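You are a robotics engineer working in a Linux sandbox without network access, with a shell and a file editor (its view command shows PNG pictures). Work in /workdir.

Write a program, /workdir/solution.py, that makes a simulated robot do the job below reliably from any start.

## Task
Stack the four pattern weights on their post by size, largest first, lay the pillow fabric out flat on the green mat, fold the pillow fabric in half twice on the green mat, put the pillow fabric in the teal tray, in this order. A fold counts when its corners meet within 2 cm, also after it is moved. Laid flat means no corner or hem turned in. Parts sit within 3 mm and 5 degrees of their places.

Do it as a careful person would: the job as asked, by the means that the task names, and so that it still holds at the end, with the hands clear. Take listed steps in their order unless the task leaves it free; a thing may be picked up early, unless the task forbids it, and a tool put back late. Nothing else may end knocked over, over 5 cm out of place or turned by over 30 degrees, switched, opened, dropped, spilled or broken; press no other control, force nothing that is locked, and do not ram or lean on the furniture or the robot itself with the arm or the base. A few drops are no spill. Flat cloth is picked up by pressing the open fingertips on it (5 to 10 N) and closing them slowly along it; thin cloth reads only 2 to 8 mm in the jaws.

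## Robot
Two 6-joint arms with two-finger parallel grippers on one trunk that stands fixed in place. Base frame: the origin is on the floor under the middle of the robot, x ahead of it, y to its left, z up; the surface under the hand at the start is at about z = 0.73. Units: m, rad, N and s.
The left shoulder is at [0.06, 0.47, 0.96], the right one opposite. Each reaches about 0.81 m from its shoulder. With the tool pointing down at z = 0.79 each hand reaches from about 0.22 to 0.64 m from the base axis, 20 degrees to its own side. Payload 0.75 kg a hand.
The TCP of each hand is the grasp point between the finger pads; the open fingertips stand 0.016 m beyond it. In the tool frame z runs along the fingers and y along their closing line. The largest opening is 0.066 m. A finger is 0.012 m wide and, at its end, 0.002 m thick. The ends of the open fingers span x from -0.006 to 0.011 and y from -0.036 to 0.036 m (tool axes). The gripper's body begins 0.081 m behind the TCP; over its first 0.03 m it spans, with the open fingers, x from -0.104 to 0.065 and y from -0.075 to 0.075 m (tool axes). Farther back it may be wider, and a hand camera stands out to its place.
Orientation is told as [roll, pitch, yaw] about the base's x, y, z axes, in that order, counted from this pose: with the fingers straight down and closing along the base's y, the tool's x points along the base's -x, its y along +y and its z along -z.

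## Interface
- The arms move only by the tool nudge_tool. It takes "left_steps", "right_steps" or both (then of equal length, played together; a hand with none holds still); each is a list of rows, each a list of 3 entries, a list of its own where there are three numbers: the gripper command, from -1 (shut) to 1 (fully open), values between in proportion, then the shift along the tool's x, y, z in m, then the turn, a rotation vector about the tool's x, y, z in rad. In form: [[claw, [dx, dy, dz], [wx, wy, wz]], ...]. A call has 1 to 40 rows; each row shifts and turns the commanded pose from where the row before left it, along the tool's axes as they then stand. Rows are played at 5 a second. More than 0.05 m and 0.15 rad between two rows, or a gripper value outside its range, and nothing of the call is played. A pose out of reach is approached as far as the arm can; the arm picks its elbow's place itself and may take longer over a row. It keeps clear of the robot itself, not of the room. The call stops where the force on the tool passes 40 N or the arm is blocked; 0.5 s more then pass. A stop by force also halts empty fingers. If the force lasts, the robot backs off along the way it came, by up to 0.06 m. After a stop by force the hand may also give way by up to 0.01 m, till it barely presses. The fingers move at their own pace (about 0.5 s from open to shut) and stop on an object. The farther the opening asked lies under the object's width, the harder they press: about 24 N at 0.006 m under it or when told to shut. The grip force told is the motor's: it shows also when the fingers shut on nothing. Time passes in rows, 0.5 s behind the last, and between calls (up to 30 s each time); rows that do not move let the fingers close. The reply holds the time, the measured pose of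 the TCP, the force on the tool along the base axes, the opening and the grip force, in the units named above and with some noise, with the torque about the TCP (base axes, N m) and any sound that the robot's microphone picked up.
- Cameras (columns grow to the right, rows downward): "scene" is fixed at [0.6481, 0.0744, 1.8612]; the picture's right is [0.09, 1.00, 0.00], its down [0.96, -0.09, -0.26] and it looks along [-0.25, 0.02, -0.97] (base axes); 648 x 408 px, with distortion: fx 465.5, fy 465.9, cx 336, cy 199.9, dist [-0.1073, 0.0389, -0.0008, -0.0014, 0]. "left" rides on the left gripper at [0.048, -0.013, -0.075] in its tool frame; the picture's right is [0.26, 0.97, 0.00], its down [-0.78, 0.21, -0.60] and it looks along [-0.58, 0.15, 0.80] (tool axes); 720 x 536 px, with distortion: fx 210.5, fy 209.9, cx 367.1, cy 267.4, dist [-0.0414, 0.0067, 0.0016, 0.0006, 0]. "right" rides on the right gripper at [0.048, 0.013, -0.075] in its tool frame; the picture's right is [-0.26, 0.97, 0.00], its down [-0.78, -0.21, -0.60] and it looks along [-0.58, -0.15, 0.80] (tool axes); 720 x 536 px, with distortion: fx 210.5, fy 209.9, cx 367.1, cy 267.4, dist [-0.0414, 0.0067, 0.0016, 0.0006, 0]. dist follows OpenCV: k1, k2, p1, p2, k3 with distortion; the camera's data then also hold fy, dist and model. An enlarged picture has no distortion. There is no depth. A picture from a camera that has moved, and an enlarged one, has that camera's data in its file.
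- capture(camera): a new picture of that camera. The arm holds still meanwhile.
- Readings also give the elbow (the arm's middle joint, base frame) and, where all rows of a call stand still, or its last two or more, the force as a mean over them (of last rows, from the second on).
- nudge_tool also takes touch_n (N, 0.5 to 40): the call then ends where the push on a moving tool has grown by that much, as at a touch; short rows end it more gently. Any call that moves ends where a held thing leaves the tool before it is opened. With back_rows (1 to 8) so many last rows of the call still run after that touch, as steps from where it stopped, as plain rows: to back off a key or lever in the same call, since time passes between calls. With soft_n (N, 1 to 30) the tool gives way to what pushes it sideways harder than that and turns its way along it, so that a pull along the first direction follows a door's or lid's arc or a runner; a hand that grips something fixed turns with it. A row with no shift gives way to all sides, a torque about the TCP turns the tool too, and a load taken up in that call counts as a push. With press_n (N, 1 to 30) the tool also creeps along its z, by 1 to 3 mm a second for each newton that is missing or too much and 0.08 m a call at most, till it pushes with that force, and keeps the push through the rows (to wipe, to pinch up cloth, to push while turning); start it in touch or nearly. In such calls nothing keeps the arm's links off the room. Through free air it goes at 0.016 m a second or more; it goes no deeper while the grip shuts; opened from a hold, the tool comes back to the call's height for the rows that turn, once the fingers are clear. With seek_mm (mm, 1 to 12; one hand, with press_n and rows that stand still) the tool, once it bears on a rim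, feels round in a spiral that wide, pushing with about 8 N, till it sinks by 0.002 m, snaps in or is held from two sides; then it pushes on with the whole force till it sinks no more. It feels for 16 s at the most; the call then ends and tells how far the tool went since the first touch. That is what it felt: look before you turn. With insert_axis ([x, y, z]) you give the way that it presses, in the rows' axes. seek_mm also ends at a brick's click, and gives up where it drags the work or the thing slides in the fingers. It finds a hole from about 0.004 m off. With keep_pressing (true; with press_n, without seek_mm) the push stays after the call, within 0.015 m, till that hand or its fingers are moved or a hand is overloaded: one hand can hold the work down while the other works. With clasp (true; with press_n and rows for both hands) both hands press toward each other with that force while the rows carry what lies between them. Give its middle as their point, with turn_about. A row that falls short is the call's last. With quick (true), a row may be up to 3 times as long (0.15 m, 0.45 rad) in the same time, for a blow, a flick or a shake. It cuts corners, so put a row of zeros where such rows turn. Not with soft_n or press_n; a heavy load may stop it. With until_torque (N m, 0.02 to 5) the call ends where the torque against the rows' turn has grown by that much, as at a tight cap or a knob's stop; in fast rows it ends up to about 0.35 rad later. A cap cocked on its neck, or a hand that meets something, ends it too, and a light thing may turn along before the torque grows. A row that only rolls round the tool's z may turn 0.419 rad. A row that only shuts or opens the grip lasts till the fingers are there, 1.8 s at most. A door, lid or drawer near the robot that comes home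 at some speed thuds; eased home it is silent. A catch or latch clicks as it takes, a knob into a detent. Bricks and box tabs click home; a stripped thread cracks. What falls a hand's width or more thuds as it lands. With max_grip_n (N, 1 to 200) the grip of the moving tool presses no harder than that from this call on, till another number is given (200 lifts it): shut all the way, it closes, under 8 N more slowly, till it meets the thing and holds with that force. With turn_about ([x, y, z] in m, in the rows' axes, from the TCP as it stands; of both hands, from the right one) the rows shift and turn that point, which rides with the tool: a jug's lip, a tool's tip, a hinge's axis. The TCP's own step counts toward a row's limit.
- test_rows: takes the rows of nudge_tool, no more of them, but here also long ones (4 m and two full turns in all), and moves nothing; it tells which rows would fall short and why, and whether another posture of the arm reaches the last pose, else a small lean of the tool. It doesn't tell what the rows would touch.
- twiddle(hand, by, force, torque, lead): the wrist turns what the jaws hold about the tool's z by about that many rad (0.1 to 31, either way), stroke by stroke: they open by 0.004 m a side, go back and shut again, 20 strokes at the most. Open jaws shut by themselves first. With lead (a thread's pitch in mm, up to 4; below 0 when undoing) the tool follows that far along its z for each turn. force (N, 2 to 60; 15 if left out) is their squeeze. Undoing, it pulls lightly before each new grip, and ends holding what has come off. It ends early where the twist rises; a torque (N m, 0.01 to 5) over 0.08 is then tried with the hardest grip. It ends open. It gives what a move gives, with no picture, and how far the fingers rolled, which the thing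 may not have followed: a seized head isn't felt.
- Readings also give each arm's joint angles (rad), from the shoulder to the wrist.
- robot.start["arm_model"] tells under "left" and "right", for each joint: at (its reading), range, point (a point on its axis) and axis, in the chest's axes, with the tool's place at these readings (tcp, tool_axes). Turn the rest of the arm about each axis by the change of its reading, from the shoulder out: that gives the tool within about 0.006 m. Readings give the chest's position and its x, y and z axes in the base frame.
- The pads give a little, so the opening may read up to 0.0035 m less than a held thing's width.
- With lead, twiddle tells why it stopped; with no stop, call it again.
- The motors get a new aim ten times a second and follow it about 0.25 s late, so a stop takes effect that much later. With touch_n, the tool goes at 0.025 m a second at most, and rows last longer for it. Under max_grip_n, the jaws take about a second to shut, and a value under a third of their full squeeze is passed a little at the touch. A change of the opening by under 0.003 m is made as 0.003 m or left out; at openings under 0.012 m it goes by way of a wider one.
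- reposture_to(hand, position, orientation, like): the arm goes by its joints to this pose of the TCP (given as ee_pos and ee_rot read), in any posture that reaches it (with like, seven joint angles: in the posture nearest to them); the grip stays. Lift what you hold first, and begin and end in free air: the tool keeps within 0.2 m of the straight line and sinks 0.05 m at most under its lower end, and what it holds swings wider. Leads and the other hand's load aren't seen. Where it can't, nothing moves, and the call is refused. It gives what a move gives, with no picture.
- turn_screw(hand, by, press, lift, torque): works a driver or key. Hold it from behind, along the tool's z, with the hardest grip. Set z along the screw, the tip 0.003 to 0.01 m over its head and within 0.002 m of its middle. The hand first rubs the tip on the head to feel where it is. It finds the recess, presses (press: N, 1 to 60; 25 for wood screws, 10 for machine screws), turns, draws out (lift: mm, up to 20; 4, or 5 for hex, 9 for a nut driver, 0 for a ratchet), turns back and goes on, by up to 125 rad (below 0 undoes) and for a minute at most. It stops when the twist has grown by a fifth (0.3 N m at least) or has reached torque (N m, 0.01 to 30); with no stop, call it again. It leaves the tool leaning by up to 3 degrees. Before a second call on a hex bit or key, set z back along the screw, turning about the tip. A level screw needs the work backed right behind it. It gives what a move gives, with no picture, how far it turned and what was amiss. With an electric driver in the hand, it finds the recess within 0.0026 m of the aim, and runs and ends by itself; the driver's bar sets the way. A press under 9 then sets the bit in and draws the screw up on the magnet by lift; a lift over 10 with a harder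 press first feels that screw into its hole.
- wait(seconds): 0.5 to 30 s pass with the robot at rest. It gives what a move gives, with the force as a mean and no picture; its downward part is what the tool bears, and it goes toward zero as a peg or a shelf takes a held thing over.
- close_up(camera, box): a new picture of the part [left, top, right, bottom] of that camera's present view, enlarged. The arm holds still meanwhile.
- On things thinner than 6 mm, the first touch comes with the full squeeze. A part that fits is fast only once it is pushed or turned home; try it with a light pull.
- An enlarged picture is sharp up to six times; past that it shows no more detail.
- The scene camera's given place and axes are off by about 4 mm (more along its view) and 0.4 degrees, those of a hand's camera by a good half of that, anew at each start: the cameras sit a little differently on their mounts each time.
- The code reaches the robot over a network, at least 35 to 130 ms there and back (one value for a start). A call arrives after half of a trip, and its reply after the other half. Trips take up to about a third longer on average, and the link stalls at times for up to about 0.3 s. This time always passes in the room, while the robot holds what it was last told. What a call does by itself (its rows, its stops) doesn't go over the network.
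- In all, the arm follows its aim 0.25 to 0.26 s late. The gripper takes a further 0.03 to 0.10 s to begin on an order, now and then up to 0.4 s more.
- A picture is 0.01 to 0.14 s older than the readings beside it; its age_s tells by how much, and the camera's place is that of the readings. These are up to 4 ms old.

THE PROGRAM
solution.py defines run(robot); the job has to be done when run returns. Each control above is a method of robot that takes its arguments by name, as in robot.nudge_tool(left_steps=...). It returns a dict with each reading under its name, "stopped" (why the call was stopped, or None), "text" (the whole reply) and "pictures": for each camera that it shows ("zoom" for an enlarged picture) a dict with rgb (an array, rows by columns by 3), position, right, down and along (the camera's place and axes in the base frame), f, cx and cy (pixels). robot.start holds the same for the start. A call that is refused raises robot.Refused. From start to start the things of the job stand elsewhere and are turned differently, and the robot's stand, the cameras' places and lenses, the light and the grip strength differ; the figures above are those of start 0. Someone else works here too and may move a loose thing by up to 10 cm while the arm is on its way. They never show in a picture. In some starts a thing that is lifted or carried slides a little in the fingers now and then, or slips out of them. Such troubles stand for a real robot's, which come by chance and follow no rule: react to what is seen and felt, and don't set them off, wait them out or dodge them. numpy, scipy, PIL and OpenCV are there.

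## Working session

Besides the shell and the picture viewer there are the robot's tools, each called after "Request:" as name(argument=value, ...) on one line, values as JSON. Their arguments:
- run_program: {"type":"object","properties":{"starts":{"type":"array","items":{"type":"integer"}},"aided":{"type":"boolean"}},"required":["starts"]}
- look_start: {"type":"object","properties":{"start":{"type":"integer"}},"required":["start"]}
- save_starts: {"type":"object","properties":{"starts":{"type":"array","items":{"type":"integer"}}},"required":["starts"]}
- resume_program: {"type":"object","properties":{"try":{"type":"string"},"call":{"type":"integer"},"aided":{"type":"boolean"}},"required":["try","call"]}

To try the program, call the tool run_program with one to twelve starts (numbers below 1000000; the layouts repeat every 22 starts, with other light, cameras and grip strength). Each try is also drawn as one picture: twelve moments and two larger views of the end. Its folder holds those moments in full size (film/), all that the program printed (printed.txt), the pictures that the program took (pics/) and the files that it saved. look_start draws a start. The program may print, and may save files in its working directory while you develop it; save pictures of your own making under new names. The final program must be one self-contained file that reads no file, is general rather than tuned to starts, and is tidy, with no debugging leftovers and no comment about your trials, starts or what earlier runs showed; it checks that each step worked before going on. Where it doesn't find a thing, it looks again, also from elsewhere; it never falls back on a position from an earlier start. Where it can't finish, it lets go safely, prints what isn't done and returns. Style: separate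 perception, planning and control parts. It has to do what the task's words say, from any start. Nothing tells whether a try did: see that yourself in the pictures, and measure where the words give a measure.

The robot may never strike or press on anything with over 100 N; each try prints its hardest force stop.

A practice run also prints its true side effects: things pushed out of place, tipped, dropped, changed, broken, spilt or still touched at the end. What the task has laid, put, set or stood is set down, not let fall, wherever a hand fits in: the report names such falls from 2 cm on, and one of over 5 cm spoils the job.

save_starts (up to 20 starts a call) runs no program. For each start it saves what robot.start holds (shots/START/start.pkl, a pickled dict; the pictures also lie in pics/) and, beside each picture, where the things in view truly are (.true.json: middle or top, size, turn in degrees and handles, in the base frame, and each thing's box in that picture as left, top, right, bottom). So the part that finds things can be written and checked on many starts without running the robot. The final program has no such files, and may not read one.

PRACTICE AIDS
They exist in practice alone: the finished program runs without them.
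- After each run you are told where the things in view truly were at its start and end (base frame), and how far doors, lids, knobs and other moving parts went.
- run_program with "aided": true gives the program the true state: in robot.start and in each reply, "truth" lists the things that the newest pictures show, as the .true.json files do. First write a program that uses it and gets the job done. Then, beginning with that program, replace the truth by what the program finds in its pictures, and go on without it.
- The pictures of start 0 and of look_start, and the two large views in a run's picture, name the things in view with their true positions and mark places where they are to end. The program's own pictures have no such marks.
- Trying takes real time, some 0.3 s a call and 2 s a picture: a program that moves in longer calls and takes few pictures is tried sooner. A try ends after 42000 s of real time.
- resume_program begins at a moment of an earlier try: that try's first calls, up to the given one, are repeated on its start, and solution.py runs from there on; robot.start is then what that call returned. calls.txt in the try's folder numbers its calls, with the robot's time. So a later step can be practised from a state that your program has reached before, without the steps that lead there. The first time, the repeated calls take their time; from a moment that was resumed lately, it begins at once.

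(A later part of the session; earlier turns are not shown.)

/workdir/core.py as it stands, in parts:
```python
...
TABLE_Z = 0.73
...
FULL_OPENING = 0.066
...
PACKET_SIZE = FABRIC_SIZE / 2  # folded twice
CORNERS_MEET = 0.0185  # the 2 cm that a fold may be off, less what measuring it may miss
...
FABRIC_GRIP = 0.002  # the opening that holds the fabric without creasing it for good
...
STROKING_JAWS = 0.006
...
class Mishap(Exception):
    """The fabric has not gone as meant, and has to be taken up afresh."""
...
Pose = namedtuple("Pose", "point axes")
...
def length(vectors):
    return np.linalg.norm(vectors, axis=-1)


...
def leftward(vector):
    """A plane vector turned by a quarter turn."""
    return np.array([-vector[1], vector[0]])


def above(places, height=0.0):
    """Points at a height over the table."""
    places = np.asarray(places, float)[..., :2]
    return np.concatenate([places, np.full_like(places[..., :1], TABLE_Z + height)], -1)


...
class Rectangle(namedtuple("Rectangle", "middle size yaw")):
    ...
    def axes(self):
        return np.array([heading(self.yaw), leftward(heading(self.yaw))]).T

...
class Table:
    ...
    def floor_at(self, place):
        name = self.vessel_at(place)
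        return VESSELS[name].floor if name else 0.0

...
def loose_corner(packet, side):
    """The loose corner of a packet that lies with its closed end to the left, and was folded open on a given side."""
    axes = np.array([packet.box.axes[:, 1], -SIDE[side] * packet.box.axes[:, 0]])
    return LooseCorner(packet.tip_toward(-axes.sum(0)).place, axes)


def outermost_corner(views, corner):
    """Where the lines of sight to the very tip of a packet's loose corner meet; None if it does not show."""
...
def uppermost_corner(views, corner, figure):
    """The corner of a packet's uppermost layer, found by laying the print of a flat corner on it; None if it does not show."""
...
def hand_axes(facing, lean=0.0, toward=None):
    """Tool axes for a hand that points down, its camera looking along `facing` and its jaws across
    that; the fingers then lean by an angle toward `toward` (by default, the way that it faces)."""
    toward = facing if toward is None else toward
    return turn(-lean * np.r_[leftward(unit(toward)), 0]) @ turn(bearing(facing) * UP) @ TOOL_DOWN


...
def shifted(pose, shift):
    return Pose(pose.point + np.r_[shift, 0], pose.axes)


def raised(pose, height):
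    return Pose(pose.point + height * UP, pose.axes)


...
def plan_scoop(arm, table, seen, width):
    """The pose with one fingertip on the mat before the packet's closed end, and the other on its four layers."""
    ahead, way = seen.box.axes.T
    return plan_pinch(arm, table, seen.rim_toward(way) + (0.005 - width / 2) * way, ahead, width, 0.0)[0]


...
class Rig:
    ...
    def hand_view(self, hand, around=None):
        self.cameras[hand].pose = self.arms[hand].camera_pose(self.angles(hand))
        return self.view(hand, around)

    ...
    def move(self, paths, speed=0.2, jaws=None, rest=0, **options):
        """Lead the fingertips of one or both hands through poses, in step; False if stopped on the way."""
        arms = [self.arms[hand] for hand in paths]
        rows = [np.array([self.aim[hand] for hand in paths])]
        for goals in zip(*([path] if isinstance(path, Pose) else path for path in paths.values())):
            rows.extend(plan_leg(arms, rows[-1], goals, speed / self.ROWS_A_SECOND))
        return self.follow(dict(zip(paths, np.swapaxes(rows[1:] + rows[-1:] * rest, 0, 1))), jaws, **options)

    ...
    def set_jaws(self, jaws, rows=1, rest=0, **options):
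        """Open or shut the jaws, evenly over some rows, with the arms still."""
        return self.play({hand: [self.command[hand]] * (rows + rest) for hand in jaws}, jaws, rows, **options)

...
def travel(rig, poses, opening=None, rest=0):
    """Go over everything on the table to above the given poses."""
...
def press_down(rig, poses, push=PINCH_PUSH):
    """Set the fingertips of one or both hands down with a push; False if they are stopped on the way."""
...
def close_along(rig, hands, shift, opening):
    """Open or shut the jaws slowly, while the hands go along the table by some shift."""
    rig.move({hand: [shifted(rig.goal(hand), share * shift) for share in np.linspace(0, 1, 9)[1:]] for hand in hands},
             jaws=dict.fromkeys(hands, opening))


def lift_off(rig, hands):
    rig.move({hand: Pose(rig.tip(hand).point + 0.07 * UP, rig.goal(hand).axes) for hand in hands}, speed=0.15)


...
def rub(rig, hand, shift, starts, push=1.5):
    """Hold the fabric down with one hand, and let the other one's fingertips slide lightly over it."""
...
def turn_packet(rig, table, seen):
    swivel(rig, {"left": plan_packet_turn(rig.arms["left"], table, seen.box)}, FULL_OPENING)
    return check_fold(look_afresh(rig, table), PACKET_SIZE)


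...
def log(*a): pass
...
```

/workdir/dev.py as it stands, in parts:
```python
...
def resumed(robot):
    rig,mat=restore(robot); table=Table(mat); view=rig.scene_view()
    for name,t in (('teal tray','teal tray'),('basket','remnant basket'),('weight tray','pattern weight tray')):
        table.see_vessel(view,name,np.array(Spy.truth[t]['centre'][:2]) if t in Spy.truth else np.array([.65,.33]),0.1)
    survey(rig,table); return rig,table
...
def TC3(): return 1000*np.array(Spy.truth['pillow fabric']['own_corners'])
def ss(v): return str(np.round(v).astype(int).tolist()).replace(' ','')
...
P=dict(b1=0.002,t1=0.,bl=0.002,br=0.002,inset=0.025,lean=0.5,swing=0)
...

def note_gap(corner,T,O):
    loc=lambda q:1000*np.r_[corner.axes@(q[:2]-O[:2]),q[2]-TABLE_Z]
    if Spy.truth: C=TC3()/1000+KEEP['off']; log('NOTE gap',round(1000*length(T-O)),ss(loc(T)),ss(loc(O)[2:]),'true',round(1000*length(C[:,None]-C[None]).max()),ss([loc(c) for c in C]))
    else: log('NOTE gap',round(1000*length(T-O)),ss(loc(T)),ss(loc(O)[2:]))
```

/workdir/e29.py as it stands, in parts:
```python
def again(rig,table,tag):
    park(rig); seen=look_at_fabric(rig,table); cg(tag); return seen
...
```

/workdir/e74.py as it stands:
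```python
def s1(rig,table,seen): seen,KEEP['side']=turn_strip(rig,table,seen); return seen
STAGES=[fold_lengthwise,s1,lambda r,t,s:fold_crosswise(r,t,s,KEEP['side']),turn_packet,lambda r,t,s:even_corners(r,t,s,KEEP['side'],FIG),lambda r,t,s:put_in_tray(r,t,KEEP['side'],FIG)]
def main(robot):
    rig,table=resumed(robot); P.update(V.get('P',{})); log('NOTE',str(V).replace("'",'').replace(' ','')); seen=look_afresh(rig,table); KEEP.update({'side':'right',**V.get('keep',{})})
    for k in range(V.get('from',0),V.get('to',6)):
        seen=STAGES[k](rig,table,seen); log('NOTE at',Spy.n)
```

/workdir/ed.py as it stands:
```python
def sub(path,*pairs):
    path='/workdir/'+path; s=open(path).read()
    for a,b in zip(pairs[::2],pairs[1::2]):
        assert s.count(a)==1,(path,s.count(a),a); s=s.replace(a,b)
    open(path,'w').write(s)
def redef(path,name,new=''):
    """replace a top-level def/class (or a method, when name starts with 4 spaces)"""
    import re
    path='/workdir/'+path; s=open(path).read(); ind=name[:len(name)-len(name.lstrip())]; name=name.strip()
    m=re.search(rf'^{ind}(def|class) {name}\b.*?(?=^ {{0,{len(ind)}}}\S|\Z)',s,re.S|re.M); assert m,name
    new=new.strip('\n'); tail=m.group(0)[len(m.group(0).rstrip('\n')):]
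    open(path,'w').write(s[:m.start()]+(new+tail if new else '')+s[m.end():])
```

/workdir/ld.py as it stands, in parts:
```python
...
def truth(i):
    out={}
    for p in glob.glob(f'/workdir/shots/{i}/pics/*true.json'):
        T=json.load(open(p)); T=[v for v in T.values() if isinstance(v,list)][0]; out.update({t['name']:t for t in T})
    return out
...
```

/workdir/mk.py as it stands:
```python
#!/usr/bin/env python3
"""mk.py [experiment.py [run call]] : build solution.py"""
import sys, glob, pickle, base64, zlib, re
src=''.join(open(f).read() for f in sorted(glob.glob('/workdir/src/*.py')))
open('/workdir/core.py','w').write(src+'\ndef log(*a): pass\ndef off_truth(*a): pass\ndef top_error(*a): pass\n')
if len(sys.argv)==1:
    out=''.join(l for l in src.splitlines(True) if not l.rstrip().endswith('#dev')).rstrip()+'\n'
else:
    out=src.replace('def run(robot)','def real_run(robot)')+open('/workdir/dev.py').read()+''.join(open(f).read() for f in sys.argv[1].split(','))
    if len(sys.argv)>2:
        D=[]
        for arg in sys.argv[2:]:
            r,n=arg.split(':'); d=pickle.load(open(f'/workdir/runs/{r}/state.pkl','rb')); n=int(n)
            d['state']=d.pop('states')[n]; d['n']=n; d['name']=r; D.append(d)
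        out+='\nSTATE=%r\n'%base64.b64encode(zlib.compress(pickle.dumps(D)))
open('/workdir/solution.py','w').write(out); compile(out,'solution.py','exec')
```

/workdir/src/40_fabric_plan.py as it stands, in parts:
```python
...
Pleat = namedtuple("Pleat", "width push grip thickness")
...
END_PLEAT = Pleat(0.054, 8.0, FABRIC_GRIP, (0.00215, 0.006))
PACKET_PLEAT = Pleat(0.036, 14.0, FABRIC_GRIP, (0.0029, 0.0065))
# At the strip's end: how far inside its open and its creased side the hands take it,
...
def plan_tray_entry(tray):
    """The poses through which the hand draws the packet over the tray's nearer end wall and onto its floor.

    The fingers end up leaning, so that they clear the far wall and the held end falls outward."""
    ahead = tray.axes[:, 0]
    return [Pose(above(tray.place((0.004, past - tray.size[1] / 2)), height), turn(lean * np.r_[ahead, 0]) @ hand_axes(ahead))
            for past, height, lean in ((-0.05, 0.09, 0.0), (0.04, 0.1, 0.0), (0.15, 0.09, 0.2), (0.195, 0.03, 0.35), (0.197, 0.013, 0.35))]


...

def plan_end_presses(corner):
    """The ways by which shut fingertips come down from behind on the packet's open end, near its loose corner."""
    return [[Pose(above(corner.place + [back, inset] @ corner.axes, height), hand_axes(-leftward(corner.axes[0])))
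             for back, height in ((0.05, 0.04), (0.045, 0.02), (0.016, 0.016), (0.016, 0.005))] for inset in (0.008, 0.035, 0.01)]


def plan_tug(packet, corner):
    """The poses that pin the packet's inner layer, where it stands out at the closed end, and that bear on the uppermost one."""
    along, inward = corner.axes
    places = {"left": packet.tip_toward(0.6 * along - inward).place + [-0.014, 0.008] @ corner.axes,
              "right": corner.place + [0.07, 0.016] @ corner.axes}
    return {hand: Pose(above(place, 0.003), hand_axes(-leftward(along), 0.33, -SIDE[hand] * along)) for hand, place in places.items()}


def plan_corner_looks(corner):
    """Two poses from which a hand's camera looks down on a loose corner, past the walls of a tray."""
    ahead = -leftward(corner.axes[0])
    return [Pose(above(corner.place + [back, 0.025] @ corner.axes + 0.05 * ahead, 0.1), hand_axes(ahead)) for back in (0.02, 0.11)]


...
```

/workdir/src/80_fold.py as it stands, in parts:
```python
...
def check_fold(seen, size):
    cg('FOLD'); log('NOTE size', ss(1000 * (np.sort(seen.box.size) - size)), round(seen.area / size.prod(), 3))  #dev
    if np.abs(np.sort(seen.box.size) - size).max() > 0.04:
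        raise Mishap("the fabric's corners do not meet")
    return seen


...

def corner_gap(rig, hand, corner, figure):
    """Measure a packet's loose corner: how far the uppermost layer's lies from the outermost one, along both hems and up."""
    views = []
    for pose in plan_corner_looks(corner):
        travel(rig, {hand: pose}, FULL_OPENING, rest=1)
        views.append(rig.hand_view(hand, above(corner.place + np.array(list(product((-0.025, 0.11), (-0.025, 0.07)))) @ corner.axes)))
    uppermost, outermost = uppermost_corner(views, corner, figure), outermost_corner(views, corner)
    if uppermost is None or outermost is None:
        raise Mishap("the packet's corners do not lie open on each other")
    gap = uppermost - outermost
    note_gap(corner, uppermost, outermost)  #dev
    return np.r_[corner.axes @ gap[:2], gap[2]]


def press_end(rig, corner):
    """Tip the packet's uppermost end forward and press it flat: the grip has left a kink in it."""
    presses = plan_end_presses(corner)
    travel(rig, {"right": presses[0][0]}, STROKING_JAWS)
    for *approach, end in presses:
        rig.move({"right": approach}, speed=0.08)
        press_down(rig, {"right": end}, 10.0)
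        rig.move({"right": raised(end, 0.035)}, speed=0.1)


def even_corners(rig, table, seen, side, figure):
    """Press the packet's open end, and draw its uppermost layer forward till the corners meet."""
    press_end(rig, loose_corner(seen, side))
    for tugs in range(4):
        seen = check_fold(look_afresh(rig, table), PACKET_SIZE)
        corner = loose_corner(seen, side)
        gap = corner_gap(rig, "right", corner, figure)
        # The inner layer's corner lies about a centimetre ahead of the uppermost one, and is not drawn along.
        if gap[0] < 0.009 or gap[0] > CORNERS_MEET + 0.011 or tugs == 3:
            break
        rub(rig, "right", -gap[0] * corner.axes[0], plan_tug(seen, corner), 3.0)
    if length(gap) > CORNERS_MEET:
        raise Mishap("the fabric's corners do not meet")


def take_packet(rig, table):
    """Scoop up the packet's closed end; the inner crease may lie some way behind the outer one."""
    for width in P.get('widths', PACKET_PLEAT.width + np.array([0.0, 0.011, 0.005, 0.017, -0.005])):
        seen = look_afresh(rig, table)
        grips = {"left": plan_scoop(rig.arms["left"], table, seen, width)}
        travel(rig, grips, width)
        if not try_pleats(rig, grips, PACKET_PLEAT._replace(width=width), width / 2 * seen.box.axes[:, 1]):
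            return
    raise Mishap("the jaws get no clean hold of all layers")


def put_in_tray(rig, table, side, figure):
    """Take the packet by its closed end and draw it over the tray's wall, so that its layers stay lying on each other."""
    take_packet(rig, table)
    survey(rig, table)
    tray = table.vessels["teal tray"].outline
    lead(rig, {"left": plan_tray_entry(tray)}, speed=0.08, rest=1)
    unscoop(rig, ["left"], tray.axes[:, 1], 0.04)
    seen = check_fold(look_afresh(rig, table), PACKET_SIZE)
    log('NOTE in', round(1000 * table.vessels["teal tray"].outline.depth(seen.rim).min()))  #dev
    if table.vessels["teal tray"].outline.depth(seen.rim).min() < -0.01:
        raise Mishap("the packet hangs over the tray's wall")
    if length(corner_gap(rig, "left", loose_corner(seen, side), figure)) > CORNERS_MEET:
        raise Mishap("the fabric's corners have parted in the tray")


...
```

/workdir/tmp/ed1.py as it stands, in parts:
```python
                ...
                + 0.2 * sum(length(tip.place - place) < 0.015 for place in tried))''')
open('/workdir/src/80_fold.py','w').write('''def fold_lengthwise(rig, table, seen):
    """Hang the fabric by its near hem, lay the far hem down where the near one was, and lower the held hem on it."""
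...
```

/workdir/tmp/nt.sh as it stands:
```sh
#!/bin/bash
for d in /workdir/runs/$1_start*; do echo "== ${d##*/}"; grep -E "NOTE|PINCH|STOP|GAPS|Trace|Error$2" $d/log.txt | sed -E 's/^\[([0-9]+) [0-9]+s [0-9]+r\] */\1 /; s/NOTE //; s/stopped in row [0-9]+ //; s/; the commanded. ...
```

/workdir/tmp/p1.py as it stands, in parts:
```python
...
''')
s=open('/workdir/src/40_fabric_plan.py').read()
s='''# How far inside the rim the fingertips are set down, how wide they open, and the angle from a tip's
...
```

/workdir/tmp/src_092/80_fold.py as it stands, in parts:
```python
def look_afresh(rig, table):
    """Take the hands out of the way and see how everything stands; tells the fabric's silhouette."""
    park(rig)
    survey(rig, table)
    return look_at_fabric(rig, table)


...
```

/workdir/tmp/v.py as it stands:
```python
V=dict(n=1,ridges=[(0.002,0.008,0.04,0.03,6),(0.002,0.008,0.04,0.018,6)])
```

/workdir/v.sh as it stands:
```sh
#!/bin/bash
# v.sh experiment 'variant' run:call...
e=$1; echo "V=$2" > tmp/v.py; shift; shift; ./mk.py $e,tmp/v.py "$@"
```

Request:
resume_program(try="133_start22", call=175, aided=true)

```text
start 22: the program ran to its end; ended at 306 s after 52 calls; force stops 0; side effects: none; picture: runs/144_start22/film.png
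truly, at the start (base frame, m): weight post middle [0.554, -0.252, 0.772], turned 93.0 degrees; large pattern weight middle [0.424, -0.294, 0.744], turned -69.0 degrees; medium pattern weight middle [0.313, -0.263, 0.744], turned -69.0 degrees; small pattern weight middle [0.332, -0.328, 0.744], turned -79.0 degrees; tiny pattern weight middle [0.396, -0.222, 0.744], turned -69.0 degrees; pillow fabric middle [0.685, 0.479, 0.753], its own corners [[0.739, 0.59, 0.745], [0.573, 0.54, 0.739], [0.615, 0.371, 0.739], [0.809, 0.431, 0.747]], 27% lying open; green mat top [0.475, 0.075, 0.73], turned 90.0 degrees; fabric tray top [0.39, 0.48, 0.734], turned -93.0 degrees; pattern weight tray middle [0.369, -0.283, 0.736], turned -69.0 degrees; teal tray middle [0.39, 0.48, 0.75], turned -93.0 degrees
truly, at the end (base frame, m): weight post middle [0.554, -0.252, 0.772], turned 93.0 degrees; large pattern weight middle [0.424, -0.294, 0.744], turned -69.0 degrees; medium pattern weight middle [0.313, -0.263, 0.744], turned -69.0 degrees; small pattern weight middle [0.332, -0.328, 0.744], turned -79.0 degrees; tiny pattern weight middle [0.396, -0.222, 0.744], turned -69.0 degrees; pillow fabric middle [0.367, 0.127, 0.735], its own corners [[0.294, 0.025, 0.734], [0.298, 0.036, 0.73], [0.291, 0.025, 0.732], [0.291, 0.019, 0.735]], 27% lying open; green mat top [0.475, 0.075, 0.73], turned 90.0 degrees; fabric tray top [0.39, 0.48, 0.734], turned -93.0 degrees; pattern weight tray middle [0.369, -0.283, 0.736], turned -69.0 degrees; teal tray middle [0.39, 0.48, 0.75], turned -93.0 degrees
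```

```bash
cd /workdir; bash tmp/nt.sh $(tmp/L); R=0.15 python3 tmp/hv.py $(tmp/L) 5 22:193-300
```

```text
== 144_start22
177 {n:1,ridges:[(0.002,0.008,0.04,0.03,6),(0.002,0.008,0.04,0.018,6)]}|192 FOLD[26,[-3,11,21],[4,5,1],[-2,-5,1],[0,-10,5]]|192 size [20,6] 1.085|198 p 17 [[2,0,14],[10,5,1],[0,0,2],[-6,2,6]]|203 down 17 [[0,-1,1],[11,5,0],[0,0,0],[-6,2,0]]|205 shut 13 [[3,-1,2],[8,6,0],[0,0,0],[-5,2,0]]|207 open 16 [[-1,-1,2],[10,5,0],[0,0,1],[-6,2,1]]|209 up 17 [[0,-1,9],[11,5,1],[0,0,2],[-5,2,6]]|214 down 16 [[3,1,5],[10,5,0],[0,0,1],[-6,1,1]]|215 STOP (right hand): LT|217 shut 25 [[17,-10,4],[11,4,0],[0,0,2],[-6,1,7]]|219 open 20 [[10,-11,8],[11,4,0],[0,0,2],[-6,1,5]]|221 up 19 [[0,3,4],[11,6,0],[0,0,2],[-6,0,5]]|
```

View /workdir/tmp/a.png

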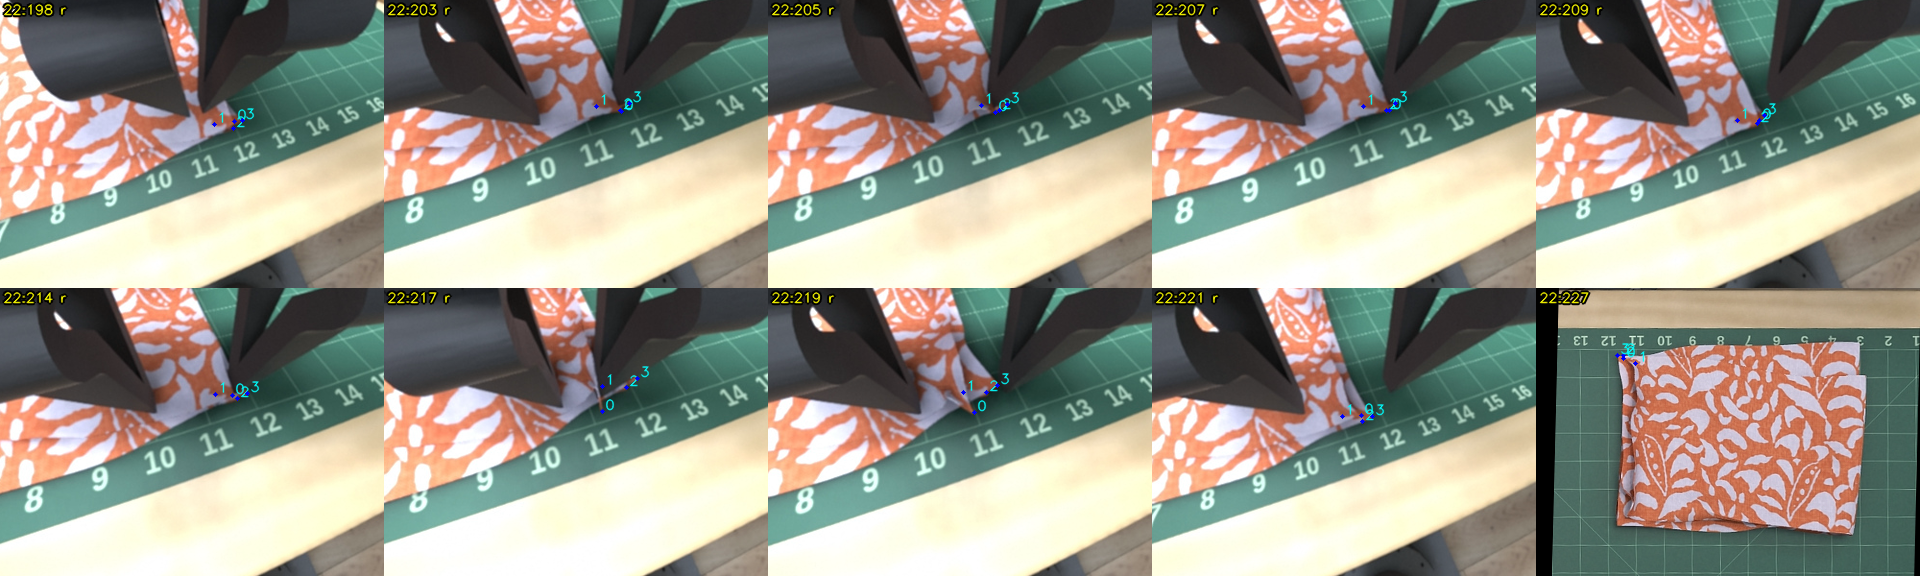

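```bash
cd /workdir && python3 - <<'E'
from ed import *
redef('src/40_fabric_plan.py','plan_end_presses','''
def plan_end_press(corner):
    """The way by which shut fingertips come down from behind on the packet's open end, near its loose corner."""
    return [over_corner(corner, (back, 0.008), height) for back, height in ((0.05, 0.04), (0.045, 0.02), (0.016, 0.016), (0.016, 0.005))]
''')
sub('src/40_fabric_plan.py',"def plan_end_press(corner):",'''def over_corner(corner, inward, height):
    """An upright hand at some way inside a packet's loose corner, with its jaws closing along the long hems."""
    return Pose(above(corner.place + inward @ corner.axes, height), hand_axes(-leftward(corner.axes[0])))


def plan_end_press(corner):''',
'''    ahead = -leftward(corner.axes[0])
    return [Pose(above(corner.place + [back, 0.025] @ corner.axes + 0.05 * ahead, 0.1), hand_axes(ahead)) for back in (0.02, 0.11)]''',
'''    return [shifted(over_corner(corner, (back, 0.025), 0.1), -0.05 * leftward(corner.axes[0])) for back in (0.02, 0.11)]''',
"(0.195, 0.03, 0.35), (0.197, 0.013, 0.35)","(0.202, 0.03, 0.35), (0.204, 0.013, 0.35)")
redef('src/80_fold.py','corner_gap','''
def corner_gap(rig, table, hand, corner, figure):
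    """Measure a packet's loose corner. Tells the uppermost layer's, and how far that lies from the outermost one:
    along both hems, and over the lowest layer."""
    views = []
    for pose in plan_corner_looks(corner):
        travel(rig, {hand: pose}, FULL_OPENING, rest=1)
        views.append(rig.hand_view(hand, above(corner.place + list(product((-0.025, 0.11), (-0.025, 0.07))) @ corner.axes)))
    uppermost, outermost = uppermost_corner(views, corner, figure), outermost_corner(views, corner)
    if uppermost is None or outermost is None:
        raise Mishap("the packet's corners do not lie open on each other")
    height = uppermost[2] - TABLE_Z - table.floor_at(uppermost) - 0.001
    note_gap(corner, uppermost, outermost, height)  #dev
    return corner._replace(place=uppermost[:2]), np.r_[corner.axes @ (uppermost - outermost)[:2], height]
''')
redef('src/80_fold.py','press_end','''
def press_end(rig, corner):
    """Tip the packet's uppermost end forward: the grip has left a kink in it."""
    *approach, end = plan_end_press(corner)
    travel(rig, {"right": approach[0]}, STROKING_JAWS)
    rig.move({"right": approach}, speed=0.08)
    press_down(rig, {"right": end}, 10.0)
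    lift_off(rig, ["right"])


def uncurl(rig, corner):
    """Bend the kink behind a corner the other way: raise a ridge there between the fingertips, and draw it flat again."""
    pose = over_corner(corner, (0.024, 0.008), 0.004)
    if travel(rig, {"right": pose}, 0.04) and press_down(rig, {"right": pose}, 6.0):
        for opening in (P.get('ridge', 0.022), 0.043):
            rig.set_jaws({"right": opening}, rows=4)
    lift_off(rig, ["right"])
''')
redef('src/80_fold.py','even_corners','''
def even_corners(rig, table, seen, side, figure):
    """Lay the packet's uppermost corner down, and draw it forward till it meets the others."""
    press_end(rig, loose_corner(seen, side))
    for spare in (4, 3, 2, 1, 0):
        seen = check_fold(look_afresh(rig, table), PACKET_SIZE)
        corner = loose_corner(seen, side)
        uppermost, gap = corner_gap(rig, table, "right", corner, figure)
        # The inner layer's corner lies about a centimetre ahead of the uppermost one, and is not drawn along.
        if spare and 0.009 < gap[0] < CORNERS_MEET + 0.011:
            rub(rig, "right", -gap[0] * corner.axes[0], plan_tug(seen, corner), 3.0)
        elif spare > 1 and gap[2] > 0.007:
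            uncurl(rig, uppermost)
        else:
            break
    if length(gap) > CORNERS_MEET:
        raise Mishap("the fabric's corners do not meet")
''')
sub('src/80_fold.py','length(corner_gap(rig, "left", loose_corner(seen, side), figure))','length(corner_gap(rig, table, "left", loose_corner(seen, side), figure)[1])',
"P.get('widths', PACKET_PLEAT.width + np.array([0.0, 0.011, 0.005, 0.017, -0.005]))","PACKET_PLEAT.width + np.array([0.0, 0.007, -0.007, 0.012, -0.003])")
sub('src/40_fabric_plan.py',"PACKET_PLEAT = Pleat(0.036,","PACKET_PLEAT = Pleat(0.042,")
sub('dev.py',"def note_gap(corner,T,O):","def note_gap(corner,T,O,h):")
s=open('dev.py').read().replace("round(1000*length(T-O)),ss(loc(T)),ss(loc(O)[2:])","round(1000*length(np.r_[(T-O)[:2],h])),ss(loc(T))"); open('dev.py','w').write(s)
E
./v.sh fig.py,e74.py "{'from':3}" 133_start22:175
```

```text
(no output)
```

Request:
resume_program(try="133_start22", call=175, aided=true)

```text
start 22: the program ran to its end; ended at 361 s after 79 calls; force stops 0; side effects: none; picture: runs/145_start22/film.png
truly, at the start (base frame, m): weight post middle [0.554, -0.252, 0.772], turned 93.0 degrees; large pattern weight middle [0.424, -0.294, 0.744], turned -69.0 degrees; medium pattern weight middle [0.313, -0.263, 0.744], turned -69.0 degrees; small pattern weight middle [0.332, -0.328, 0.744], turned -79.0 degrees; tiny pattern weight middle [0.396, -0.222, 0.744], turned -69.0 degrees; pillow fabric middle [0.685, 0.479, 0.753], its own corners [[0.739, 0.59, 0.745], [0.573, 0.54, 0.739], [0.615, 0.371, 0.739], [0.809, 0.431, 0.747]], 27% lying open; green mat top [0.475, 0.075, 0.73], turned 90.0 degrees; fabric tray top [0.39, 0.48, 0.734], turned -93.0 degrees; pattern weight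 tray middle [0.369, -0.283, 0.736], turned -69.0 degrees; teal tray middle [0.39, 0.48, 0.75], turned -93.0 degrees
truly, at the end (base frame, m): weight post middle [0.554, -0.252, 0.772], turned 93.0 degrees; large pattern weight middle [0.424, -0.294, 0.744], turned -69.0 degrees; medium pattern weight middle [0.313, -0.263, 0.744], turned -69.0 degrees; small pattern weight middle [0.332, -0.328, 0.744], turned -79.0 degrees; tiny pattern weight middle [0.396, -0.222, 0.744], turned -69.0 degrees; pillow fabric middle [0.399, 0.472, 0.738], its own corners [[0.316, 0.39, 0.745], [0.331, 0.364, 0.735], [0.324, 0.357, 0.736], [0.317, 0.385, 0.74]], 28% lying open; green mat top [0.475, 0.075, 0.73], turned 90.0 degrees; fabric tray top [0.39, 0.48, 0.734], turned -93.0 degrees; teal tray middle [0.39, 0.48, 0.75], turned -93.0 degrees; remnant basket middle [0.687, 0.476, 0.76], turned -74.0 degrees; pattern weight tray middle [0.369, -0.283, 0.736], turned -69.0 degrees

  File "solution.py", line 2435, in <lambda>
    STAGES=[fold_lengthwise,s1,lambda r,t,s:fold_crosswise(r,t,s,KEEP['side']),turn_packet,lambda r,t,s:even_corners(r,t,s,KEEP['side'],FIG),lambda r,t,s:put_in_tray(r,t,KEEP['side'],FIG)]
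                                                                                                                                                          ~~~~~~~~~~~^^^^^^^^^^^^^^^^^^^^^^
  File "solution.py", line 2233, in put_in_tray
    raise Mishap("the fabric's corners have parted in the tray")
<run_path>.Mishap: the fabric's corners have parted in the tray
```

```bash
cd /workdir; bash tmp/nt.sh $(tmp/L); R=0.15 python3 tmp/hv.py $(tmp/L) 6 22:193-300
```

```text
== 145_start22
177 {from:3}|192 FOLD[27,[-3,11,21],[4,5,1],[-2,-6,1],[0,-11,5]]|192 size [20,6] 1.085|192 at 192|201 FOLD[17,[-2,0,14],[4,9,1],[-2,-1,2],[0,-7,6]]|201 size [20,8] 1.09|205 fit 0.96 [ 7.  -0.1  0.5]|205 gap 15 [6,-2,15] true 17 [[6,-2,14],[15,4,1],[5,-2,2],[-1,0,6]]|215 FOLD[18,[0,-2,9],[4,10,1],[-2,0,2],[-2,-8,5]]|215 size [19,7] 1.088|219 fit 0.95 [ 6.6 -0.1 -0. ]|219 gap 5 [3,-1,4] true 18 [[5,0,9],[16,4,1],[6,-2,2],[-1,-1,5]]|219 at 219|228 Pl0.0104|241 Pl0.0036|250 FOLD[35,[-6,16,15],[9,-10,5],[2,-17,6],[-5,11,10]]|250 size [14,5] 1.061|250 in 5|254 fit 0.96 [10.3 -0.   0.1]|254 gap 32 [29,-11,13] true 35 [[31,-10,15],[5,5,5],[-2,-2,6],[26,-9,10]]|254 Traceback (most recent call last):|    seen=STAGES[k](rig,table,seen); log('at',Spy.n)|
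```

View /workdir/tmp/a.png

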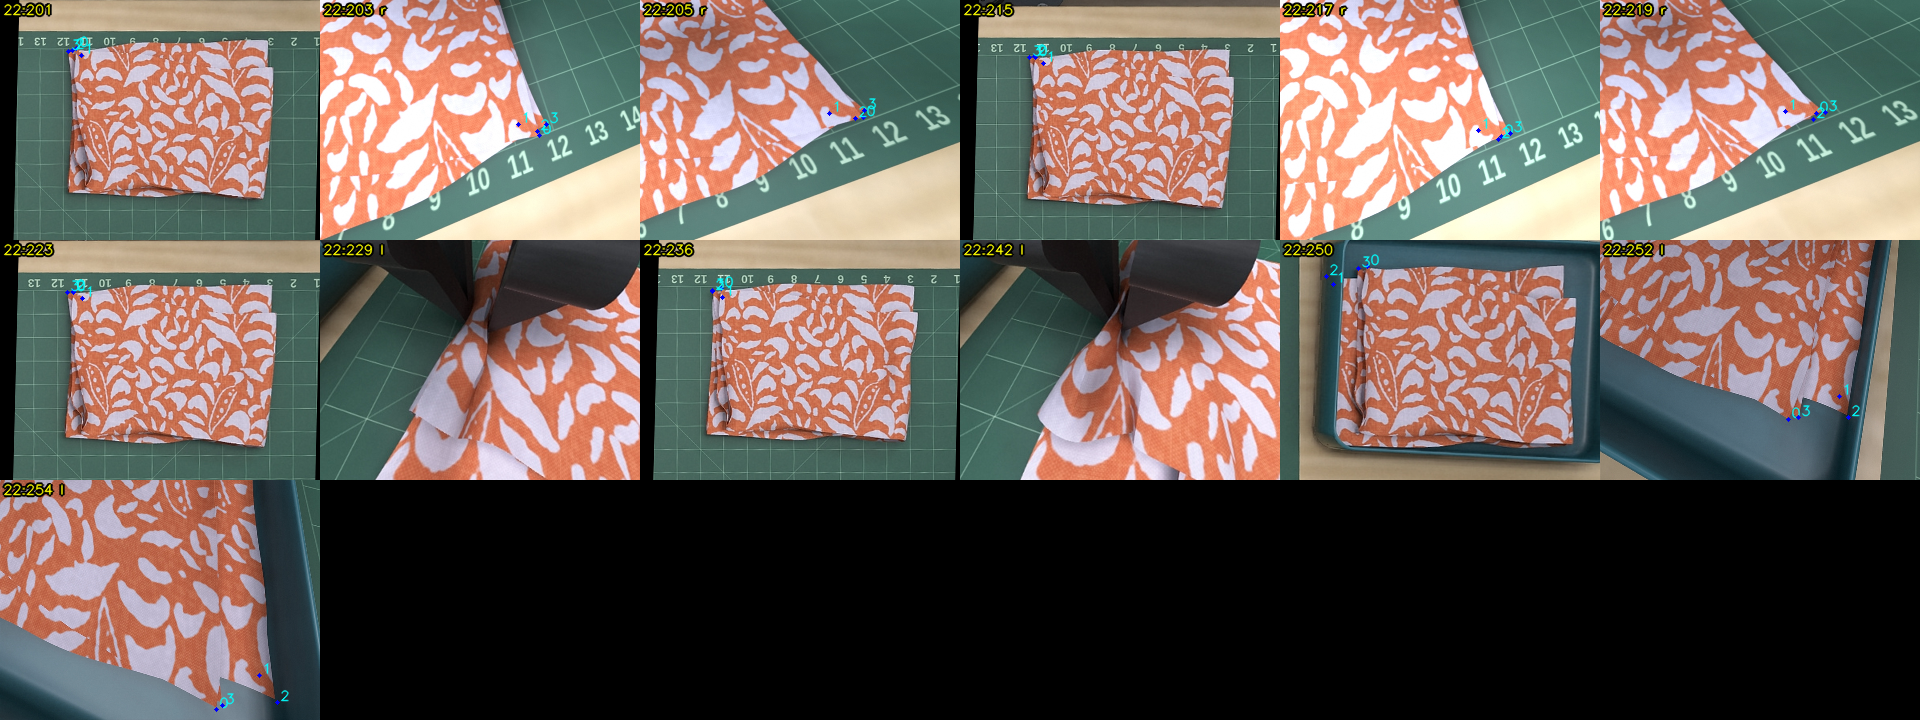

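```bash
cd /workdir && cat e69.py; for r in 121 122 123 124 125; do bash tmp/nt.sh $r | cut -c1-900; done; python3 - <<'E'
from ld import *
for r,a in (('145_start22',219),('143_start22',213),('133_start31',307),('133_start34',244),('133_start27',205),('133_start23',182)):
    print(r,[(v.n,(1000*(C[[0,3,1]]-C[2])[:,1]).round().astype(int).tolist()) for v in views(r) if v.n>=a for C in [np.array(v.truth['pillow fabric']['own_corners'])]])
E
```

```text
def tr(rig,tag):
    rig.scene_view(above(Rectangle(rig.tip('left').point[:2]-[0,0.06],np.array([.3,.36]),0).corners)); C=TC3(); t=1000*(rig.tip('left').point-KEEP['off'])
    log('NOTE',tag,int(length(C[:,None]-C[None]).max()),ss(t-[0,0,730]),*[ss(c-[t[0],t[1],730]) for c in C])
def main(robot):
    rig,table=resumed(robot); P.update(V.get('P',{})); seen=look_afresh(rig,table); cg('pre'); arm=rig.arms['left']
    tray = table.vessels["teal tray"].outline; ahead = tray.axes[:, 0]
    if V.get('turn'):
      a0=seen.box.yaw; path=[plan_pinch(arm,table,seen.box.middle+[0.03*np.sin(np.pi*s)+0.012*s,0],heading(a0-1.3+s*(np.pi+tray.yaw-a0)*1.02),FULL_OPENING,0.)[0] for s in np.linspace(0,1,20)]
      swivel(rig,{'left':path},FULL_OPENING); seen=look_afresh(rig,table); cg('turned')
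    ahead,way=seen.box.axes.T; w=V['w']
    grips = {"left": plan_pinch(arm, table, seen.rim_toward(way) + (V['out'] - w / 2) * way+V.get('aside',0)*ahead, ahead, w, 0.0)[0]}
    travel(rig, grips, w)
    press_down(rig,grips,V.get('push',14.))
    close_along(rig,grips,V.get('follow',0)*way,FABRIC_GRIP); log('NOTE o',rig.opening('left')); rig.hand_view('left',rig.tip('left').point+np.array([[-.05,-.04,0],[-.05,.04,0],[0,0,.04],[0,.03,0]])); tr(rig,'shut'); ahead = tray.axes[:, 0]
    for past,height,lean in V['st']:
        pose=Pose(above(tray.place((V.get('dx',0.0), past - tray.size[1] / 2)), height), turn(lean * np.r_[ahead, 0]) @ hand_axes(ahead))
        lead(rig, {"left": pose}, speed=V.get('speed',0.08), rest=1); tr(rig,'st')
    unscoop(rig, ["left"], tray.axes[:, 1], 0.04)
    look_afresh(rig,table); cg('end')
== 121_start7
213 pre[23,[-2,6,15],[2,9,1],[0,-3,1],[1,-12,1]]|218 down 23 [372,103,2] [-82,-172,15] [-78,-169,1] [-80,-181,1] [-79,-190,1]|221 shut 24 [371,101,2] [-84,-147,16] [-80,-144,1] [-83,-156,1] [-82,-166,1]|221 tray Rectangle(middle=array([0.3854, 0.3746]), size=array([0.2 , 0.26]), yaw=np.float64(-0.05999999999999939))|224 st 24 [381,187,68] [-90,-128,16] [-86,-127,1] [-89,-139,1] [-89,-147,1]|227 st 22 [385,266,67] [-94,-132,15] [-89,-131,1] [-93,-143,2] [-93,-150,1]|230 st 30 [391,333,33] [-100,-125,11] [-77,-143,1] [-93,-129,1] [-96,-131,1]|233 st 38 [397,435,22] [-98,-146,19] [-76,-176,9] [-92,-159,5] [-96,-161,6]|236 st 38 [397,435,11] [-98,-146,19] [-76,-176,9] [-92,-159,5] [-96,-161,6]|242 end[37,[-7,14,19],[14,-16,9],[-1,2,5],[-5,0,6]]|
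== 122_start7
213 pre[23,[-2,6,15],[2,9,1],[0,-3,1],[1,-12,1]]|218 shut 24 [373,99,2] [-85,-147,16] [-81,-144,1] [-84,-156,1] [-82,-166,1]|220 st 23 [386,167,72] [-103,-104,15] [-97,-104,1] [-102,-115,2] [-101,-123,1]|222 st 20 [389,217,130] [-94,-47,13] [-86,-45,0] [-92,-56,2] [-92,-64,1]|224 st 14 [393,273,130] [-92,-76,7] [-81,-78,1] [-88,-81,1] [-88,-89,2]|226 st 25 [396,316,126] [-94,-106,19] [-76,-104,1] [-87,-102,1] [-88,-109,1]|228 st 33 [399,355,107] [-97,-59,19] [-79,-85,9] [-94,-68,5] [-96,-74,5]|230 st 33 [400,385,84] [-98,-89,19] [-80,-115,8] [-95,-98,5] [-97,-104,5]|232 st 33 [402,413,50] [-100,-119,19] [-81,-144,8] [-97,-128,5] [-98,-134,5]|234 st 33 [402,433,23] [-100,-136,19] [-80,-161,8] [-96,-145,5] [-97,-151,5]|236 st 33 [403,435,11] [-101,-142,19] [-80,-166,8] [-97,-150,5] [-98,-157,5]|242 end[33,[-7,12,19],[13,-12,8],[-3,4,5],[-4,-3,5]]|
== 123_start7
213 pre[23,[-2,6,15],[2,9,1],[0,-3,1],[1,-12,1]]|218 shut 26 [374,100,2] [-87,-145,16] [-82,-145,1] [-85,-157,1] [-83,-166,1]|220 st 29 [385,156,72] [-110,-91,14] [-101,-100,1] [-106,-111,1] [-107,-117,1]|222 st 77 [388,184,191] [-94,-21,45] [-34,9,7] [-73,17,17] [-80,12,16]|224 st 65 [392,258,191] [-98,-24,49] [-44,-30,12] [-79,-23,22] [-84,-25,20]|226 st 66 [395,305,166] [-105,-64,50] [-52,-89,18] [-86,-80,27] [-91,-85,29]|228 st 56 [398,345,129] [-105,-33,11] [-61,-68,6] [-93,-52,5] [-98,-55,5]|230 st 57 [400,385,85] [-107,-74,12] [-62,-109,6] [-95,-94,5] [-100,-97,5]|232 st 58 [403,432,24] [-110,-123,16] [-64,-158,6] [-97,-144,5] [-102,-148,5]|234 st 60 [401,433,11] [-108,-126,19] [-62,-163,6] [-95,-150,5] [-100,-154,5]|240 end[59,[-17,22,19],[29,-14,6],[-4,-2,5],[-9,-6,5]]|
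== 124_start7
213 pre[23,[-2,6,15],[2,9,1],[0,-3,1],[1,-12,1]]|223 turned[21,[1,-6,14],[-3,-8,1],[1,2,1],[1,12,1]]|227 o 0.0051|229 shut 43 [408,100,2] [72,17,37] [78,20,1] [82,31,1] [51,33,2]|231 st 122 [380,178,77] [76,6,115] [96,-35,1] [100,-23,1] [38,36,67]|233 st 174 [385,266,77] [75,13,115] [90,-118,1] [93,-105,1] [38,34,64]|235 st 273 [395,386,68] [74,5,108] [80,-233,2] [81,-213,1] [38,31,58]|237 st 299 [398,426,22] [72,4,65] [75,-267,1] [76,-243,1] [36,30,13]|239 st 308 [397,431,10] [70,7,55] [76,-272,1] [77,-248,1] [39,34,5]|245 end[1,309,11][-2,292,5]|
== 125_start7
213 pre[23,[-2,6,15],[2,9,1],[0,-3,1],[1,-12,1]]|217 o 0.0046|219 shut 23 [371,131,2] [-79,-185,16] [-75,-182,1] [-77,-194,1] [-76,-203,1]|221 st 23 [386,187,83] [-93,-137,16] [-89,-134,1] [-92,-146,1] [-92,-155,1]|223 st 22 [393,276,97] [-88,-142,15] [-84,-139,1] [-87,-151,1] [-86,-160,1]|225 st 16 [398,386,88] [-88,-131,18] [-81,-127,5] [-84,-137,6] [-86,-142,10]|227 st 15 [402,444,25] [-90,-181,18] [-82,-177,5] [-85,-186,6] [-87,-192,7]|229 st 15 [403,449,11] [-91,-186,18] [-83,-182,5] [-86,-191,6] [-88,-197,7]|235 end[16,[-4,4,18],[4,7,5],[1,-2,6],[-1,-8,7]]|
145_start22 [(219, [-1, -7, 10]), (221, [-1, -7, 10]), (222, [-1, -7, 10]), (223, [-1, -7, 10]), (229, [8, -1, 11]), (234, [7, -1, 10]), (235, [7, -1, 10]), (236, [7, -1, 10]), (242, [29, 20, 11]), (243, [29, 20, 11]), (248, [33, 28, 7]), (249, [33, 28, 7]), (250, [33, 28, 7]), (252, [33, 28, 7]), (254, [33, 28, 7])]
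143_start22 [(213, [0, -6, 10]), (215, [0, -6, 10]), (216, [0, -6, 10]), (217, [0, -6, 10]), (223, [17, 3, 11]), (224, [17, 3, 11]), (229, [12, 2, 11]), (230, [12, 2, 11]), (231, [12, 2, 11]), (233, [12, 2, 11]), (235, [12, 2, 11])]
133_start31 [(307, [6, -3, 11]), (314, [21, -4, 10]), (315, [21, -4, 10]), (320, [23, -2, 15]), (321, [23, -2, 15]), (322, [23, -2, 15])]
133_start34 [(244, [11, 7, 9]), (251, [11, 7, 9]), (252, [11, 7, 9]), (257, [9, 9, 4]), (258, [9, 9, 4]), (259, [9, 9, 4])]
133_start27 [(205, [16, 6, 11]), (211, [16, 6, 11]), (212, [16, 6, 11]), (217, [14, 8, 7]), (218, [14, 8, 7]), (219, [14, 8, 7])]
133_start23 [(182, [0, -15, 10]), (189, [0, -15, 9]), (190, [0, -15, 9]), (195, [3, -7, 8]), (196, [3, -7, 8]), (197, [3, -7, 8])]
```

```bash
cd /workdir && cat > e76.py <<'E'
def main(robot):
    rig,table=resumed(robot); log('NOTE',str(V).replace("'",'').replace(' ','')); seen=look_afresh(rig,table); h='left'
    seen=turn_packet(rig,table,seen); corner=loose_corner(seen,'right'); way=seen.box.axes[:,1]
    def rel(tag):
        rig.hand_view(h); C=TC3(); Q=np.c_[(C[:,:2]-C[2,:2])@corner.axes.T,C[:,2]-730]; log('NOTE',tag,rig.opening(h),ss(Q[[0,3,1]]),ss(C[2,:2]))
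    rel('0')
    for w,push,f in V['ws']:
        g=plan_scoop(rig.arms[h],table,seen,w); follow=f*w/2*way
        travel(rig,{h:g},w); press_down(rig,{h:g},push); close_along(rig,[h],follow,FABRIC_GRIP)
        rig.move({h:raised(shifted(g,follow),0.012)},speed=0.05,rest=2); rel('held')
        rig.move({h:raised(shifted(g,follow),0.06)},speed=0.05,rest=2); rel('up')
        press_down(rig,{h:shifted(g,follow)}); close_along(rig,[h],-follow,w); rig.move({h:raised(g,0.04)},speed=0.1); rel('out')
E
./v.sh e76.py "dict(ws=[(0.036,10,-1),(0.044,10,-1),(0.052,10,-1),(0.06,10,-1)])" 133_start22:175
```

```text
(no output)
```

Request:
resume_program(try="133_start22", call=175, aided=true)

```text
start 22: the program ran to its end; ended at 337 s after 77 calls; force stops 0; side effects: none; picture: runs/146_start22/film.png
truly, at the start (base frame, m): weight post middle [0.554, -0.252, 0.772], turned 93.0 degrees; large pattern weight middle [0.424, -0.294, 0.744], turned -69.0 degrees; medium pattern weight middle [0.313, -0.263, 0.744], turned -69.0 degrees; small pattern weight middle [0.332, -0.328, 0.744], turned -79.0 degrees; tiny pattern weight middle [0.396, -0.222, 0.744], turned -69.0 degrees; pillow fabric middle [0.685, 0.479, 0.753], its own corners [[0.739, 0.59, 0.745], [0.573, 0.54, 0.739], [0.615, 0.371, 0.739], [0.809, 0.431, 0.747]], 27% lying open; green mat top [0.475, 0.075, 0.73], turned 90.0 degrees; fabric tray top [0.39, 0.48, 0.734], turned -93.0 degrees; pattern weight tray middle [0.369, -0.283, 0.736], turned -69.0 degrees; teal tray middle [0.39, 0.48, 0.75], turned -93.0 degrees
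truly, at the end (base frame, m): weight post middle [0.554, -0.252, 0.772], turned 93.0 degrees; large pattern weight middle [0.424, -0.294, 0.744], turned -69.0 degrees; medium pattern weight middle [0.313, -0.263, 0.744], turned -69.0 degrees; small pattern weight middle [0.332, -0.328, 0.744], turned -79.0 degrees; tiny pattern weight middle [0.396, -0.222, 0.744], turned -69.0 degrees; pillow fabric middle [0.371, 0.134, 0.738], its own corners [[0.275, 0.06, 0.75], [0.283, 0.064, 0.731], [0.275, 0.054, 0.731], [0.276, 0.05, 0.736]], 24% lying open; green mat top [0.475, 0.075, 0.73], turned 90.0 degrees; fabric tray top [0.39, 0.48, 0.734], turned -93.0 degrees; teal tray middle [0.39, 0.48, 0.75], turned -93.0 degrees; pattern weight tray middle [0.369, -0.283, 0.736], turned -69.0 degrees; remnant basket middle [0.687, 0.476, 0.76], turned -74.0 degrees
```

```bash
cd /workdir; bash tmp/nt.sh $(tmp/L); R=0.15 python3 tmp/hv.py $(tmp/L) 6 22:194-300
```

```text
== 146_start22
177 {ws:[(0.036,10,-1),(0.044,10,-1),(0.052,10,-1),(0.06,10,-1)]}|192 FOLD[27,[-2,11,21],[5,5,1],[-2,-6,1],[0,-11,5]]|192 size [20,6] 1.084|193 0 0.0645 [[17,-1,21],[-5,2,5],[11,6,1]] [288,27]|200 held 0.0031 [[16,-1,20],[-5,2,6],[10,6,1]] [285,21]|202 up 0.0031 [[17,-1,21],[-5,2,5],[10,6,1]] [281,34]|208 out 0.0361 [[16,0,20],[-4,1,6],[10,7,1]] [275,40]|214 held 0.0044 [[16,-1,20],[-5,1,6],[10,6,1]] [281,35]|216 up 0.0044 [[16,-1,20],[-4,1,6],[10,6,1]] [281,37]|222 out 0.0445 [[13,-1,20],[-5,1,6],[9,7,1]] [280,36]|229 held 0.0034 [[11,0,20],[-4,1,6],[9,8,1]] [272,39]|231 up 0.0034 [[11,0,20],[-4,1,6],[9,8,1]] [271,52]|237 out 0.0525 [[11,0,20],[-4,1,6],[10,7,1]] [265,44]|244 held 0.0047 [[10,-1,20],[-4,1,6],[10,7,1]] [276,34]|246 up 0.0042 [[10,0,20],[-5,1,6],[9,8,1]] [276,50]|252 out 0.0601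 [[6,0,20],[-4,1,6],[10,7,1]] [275,54]|
```

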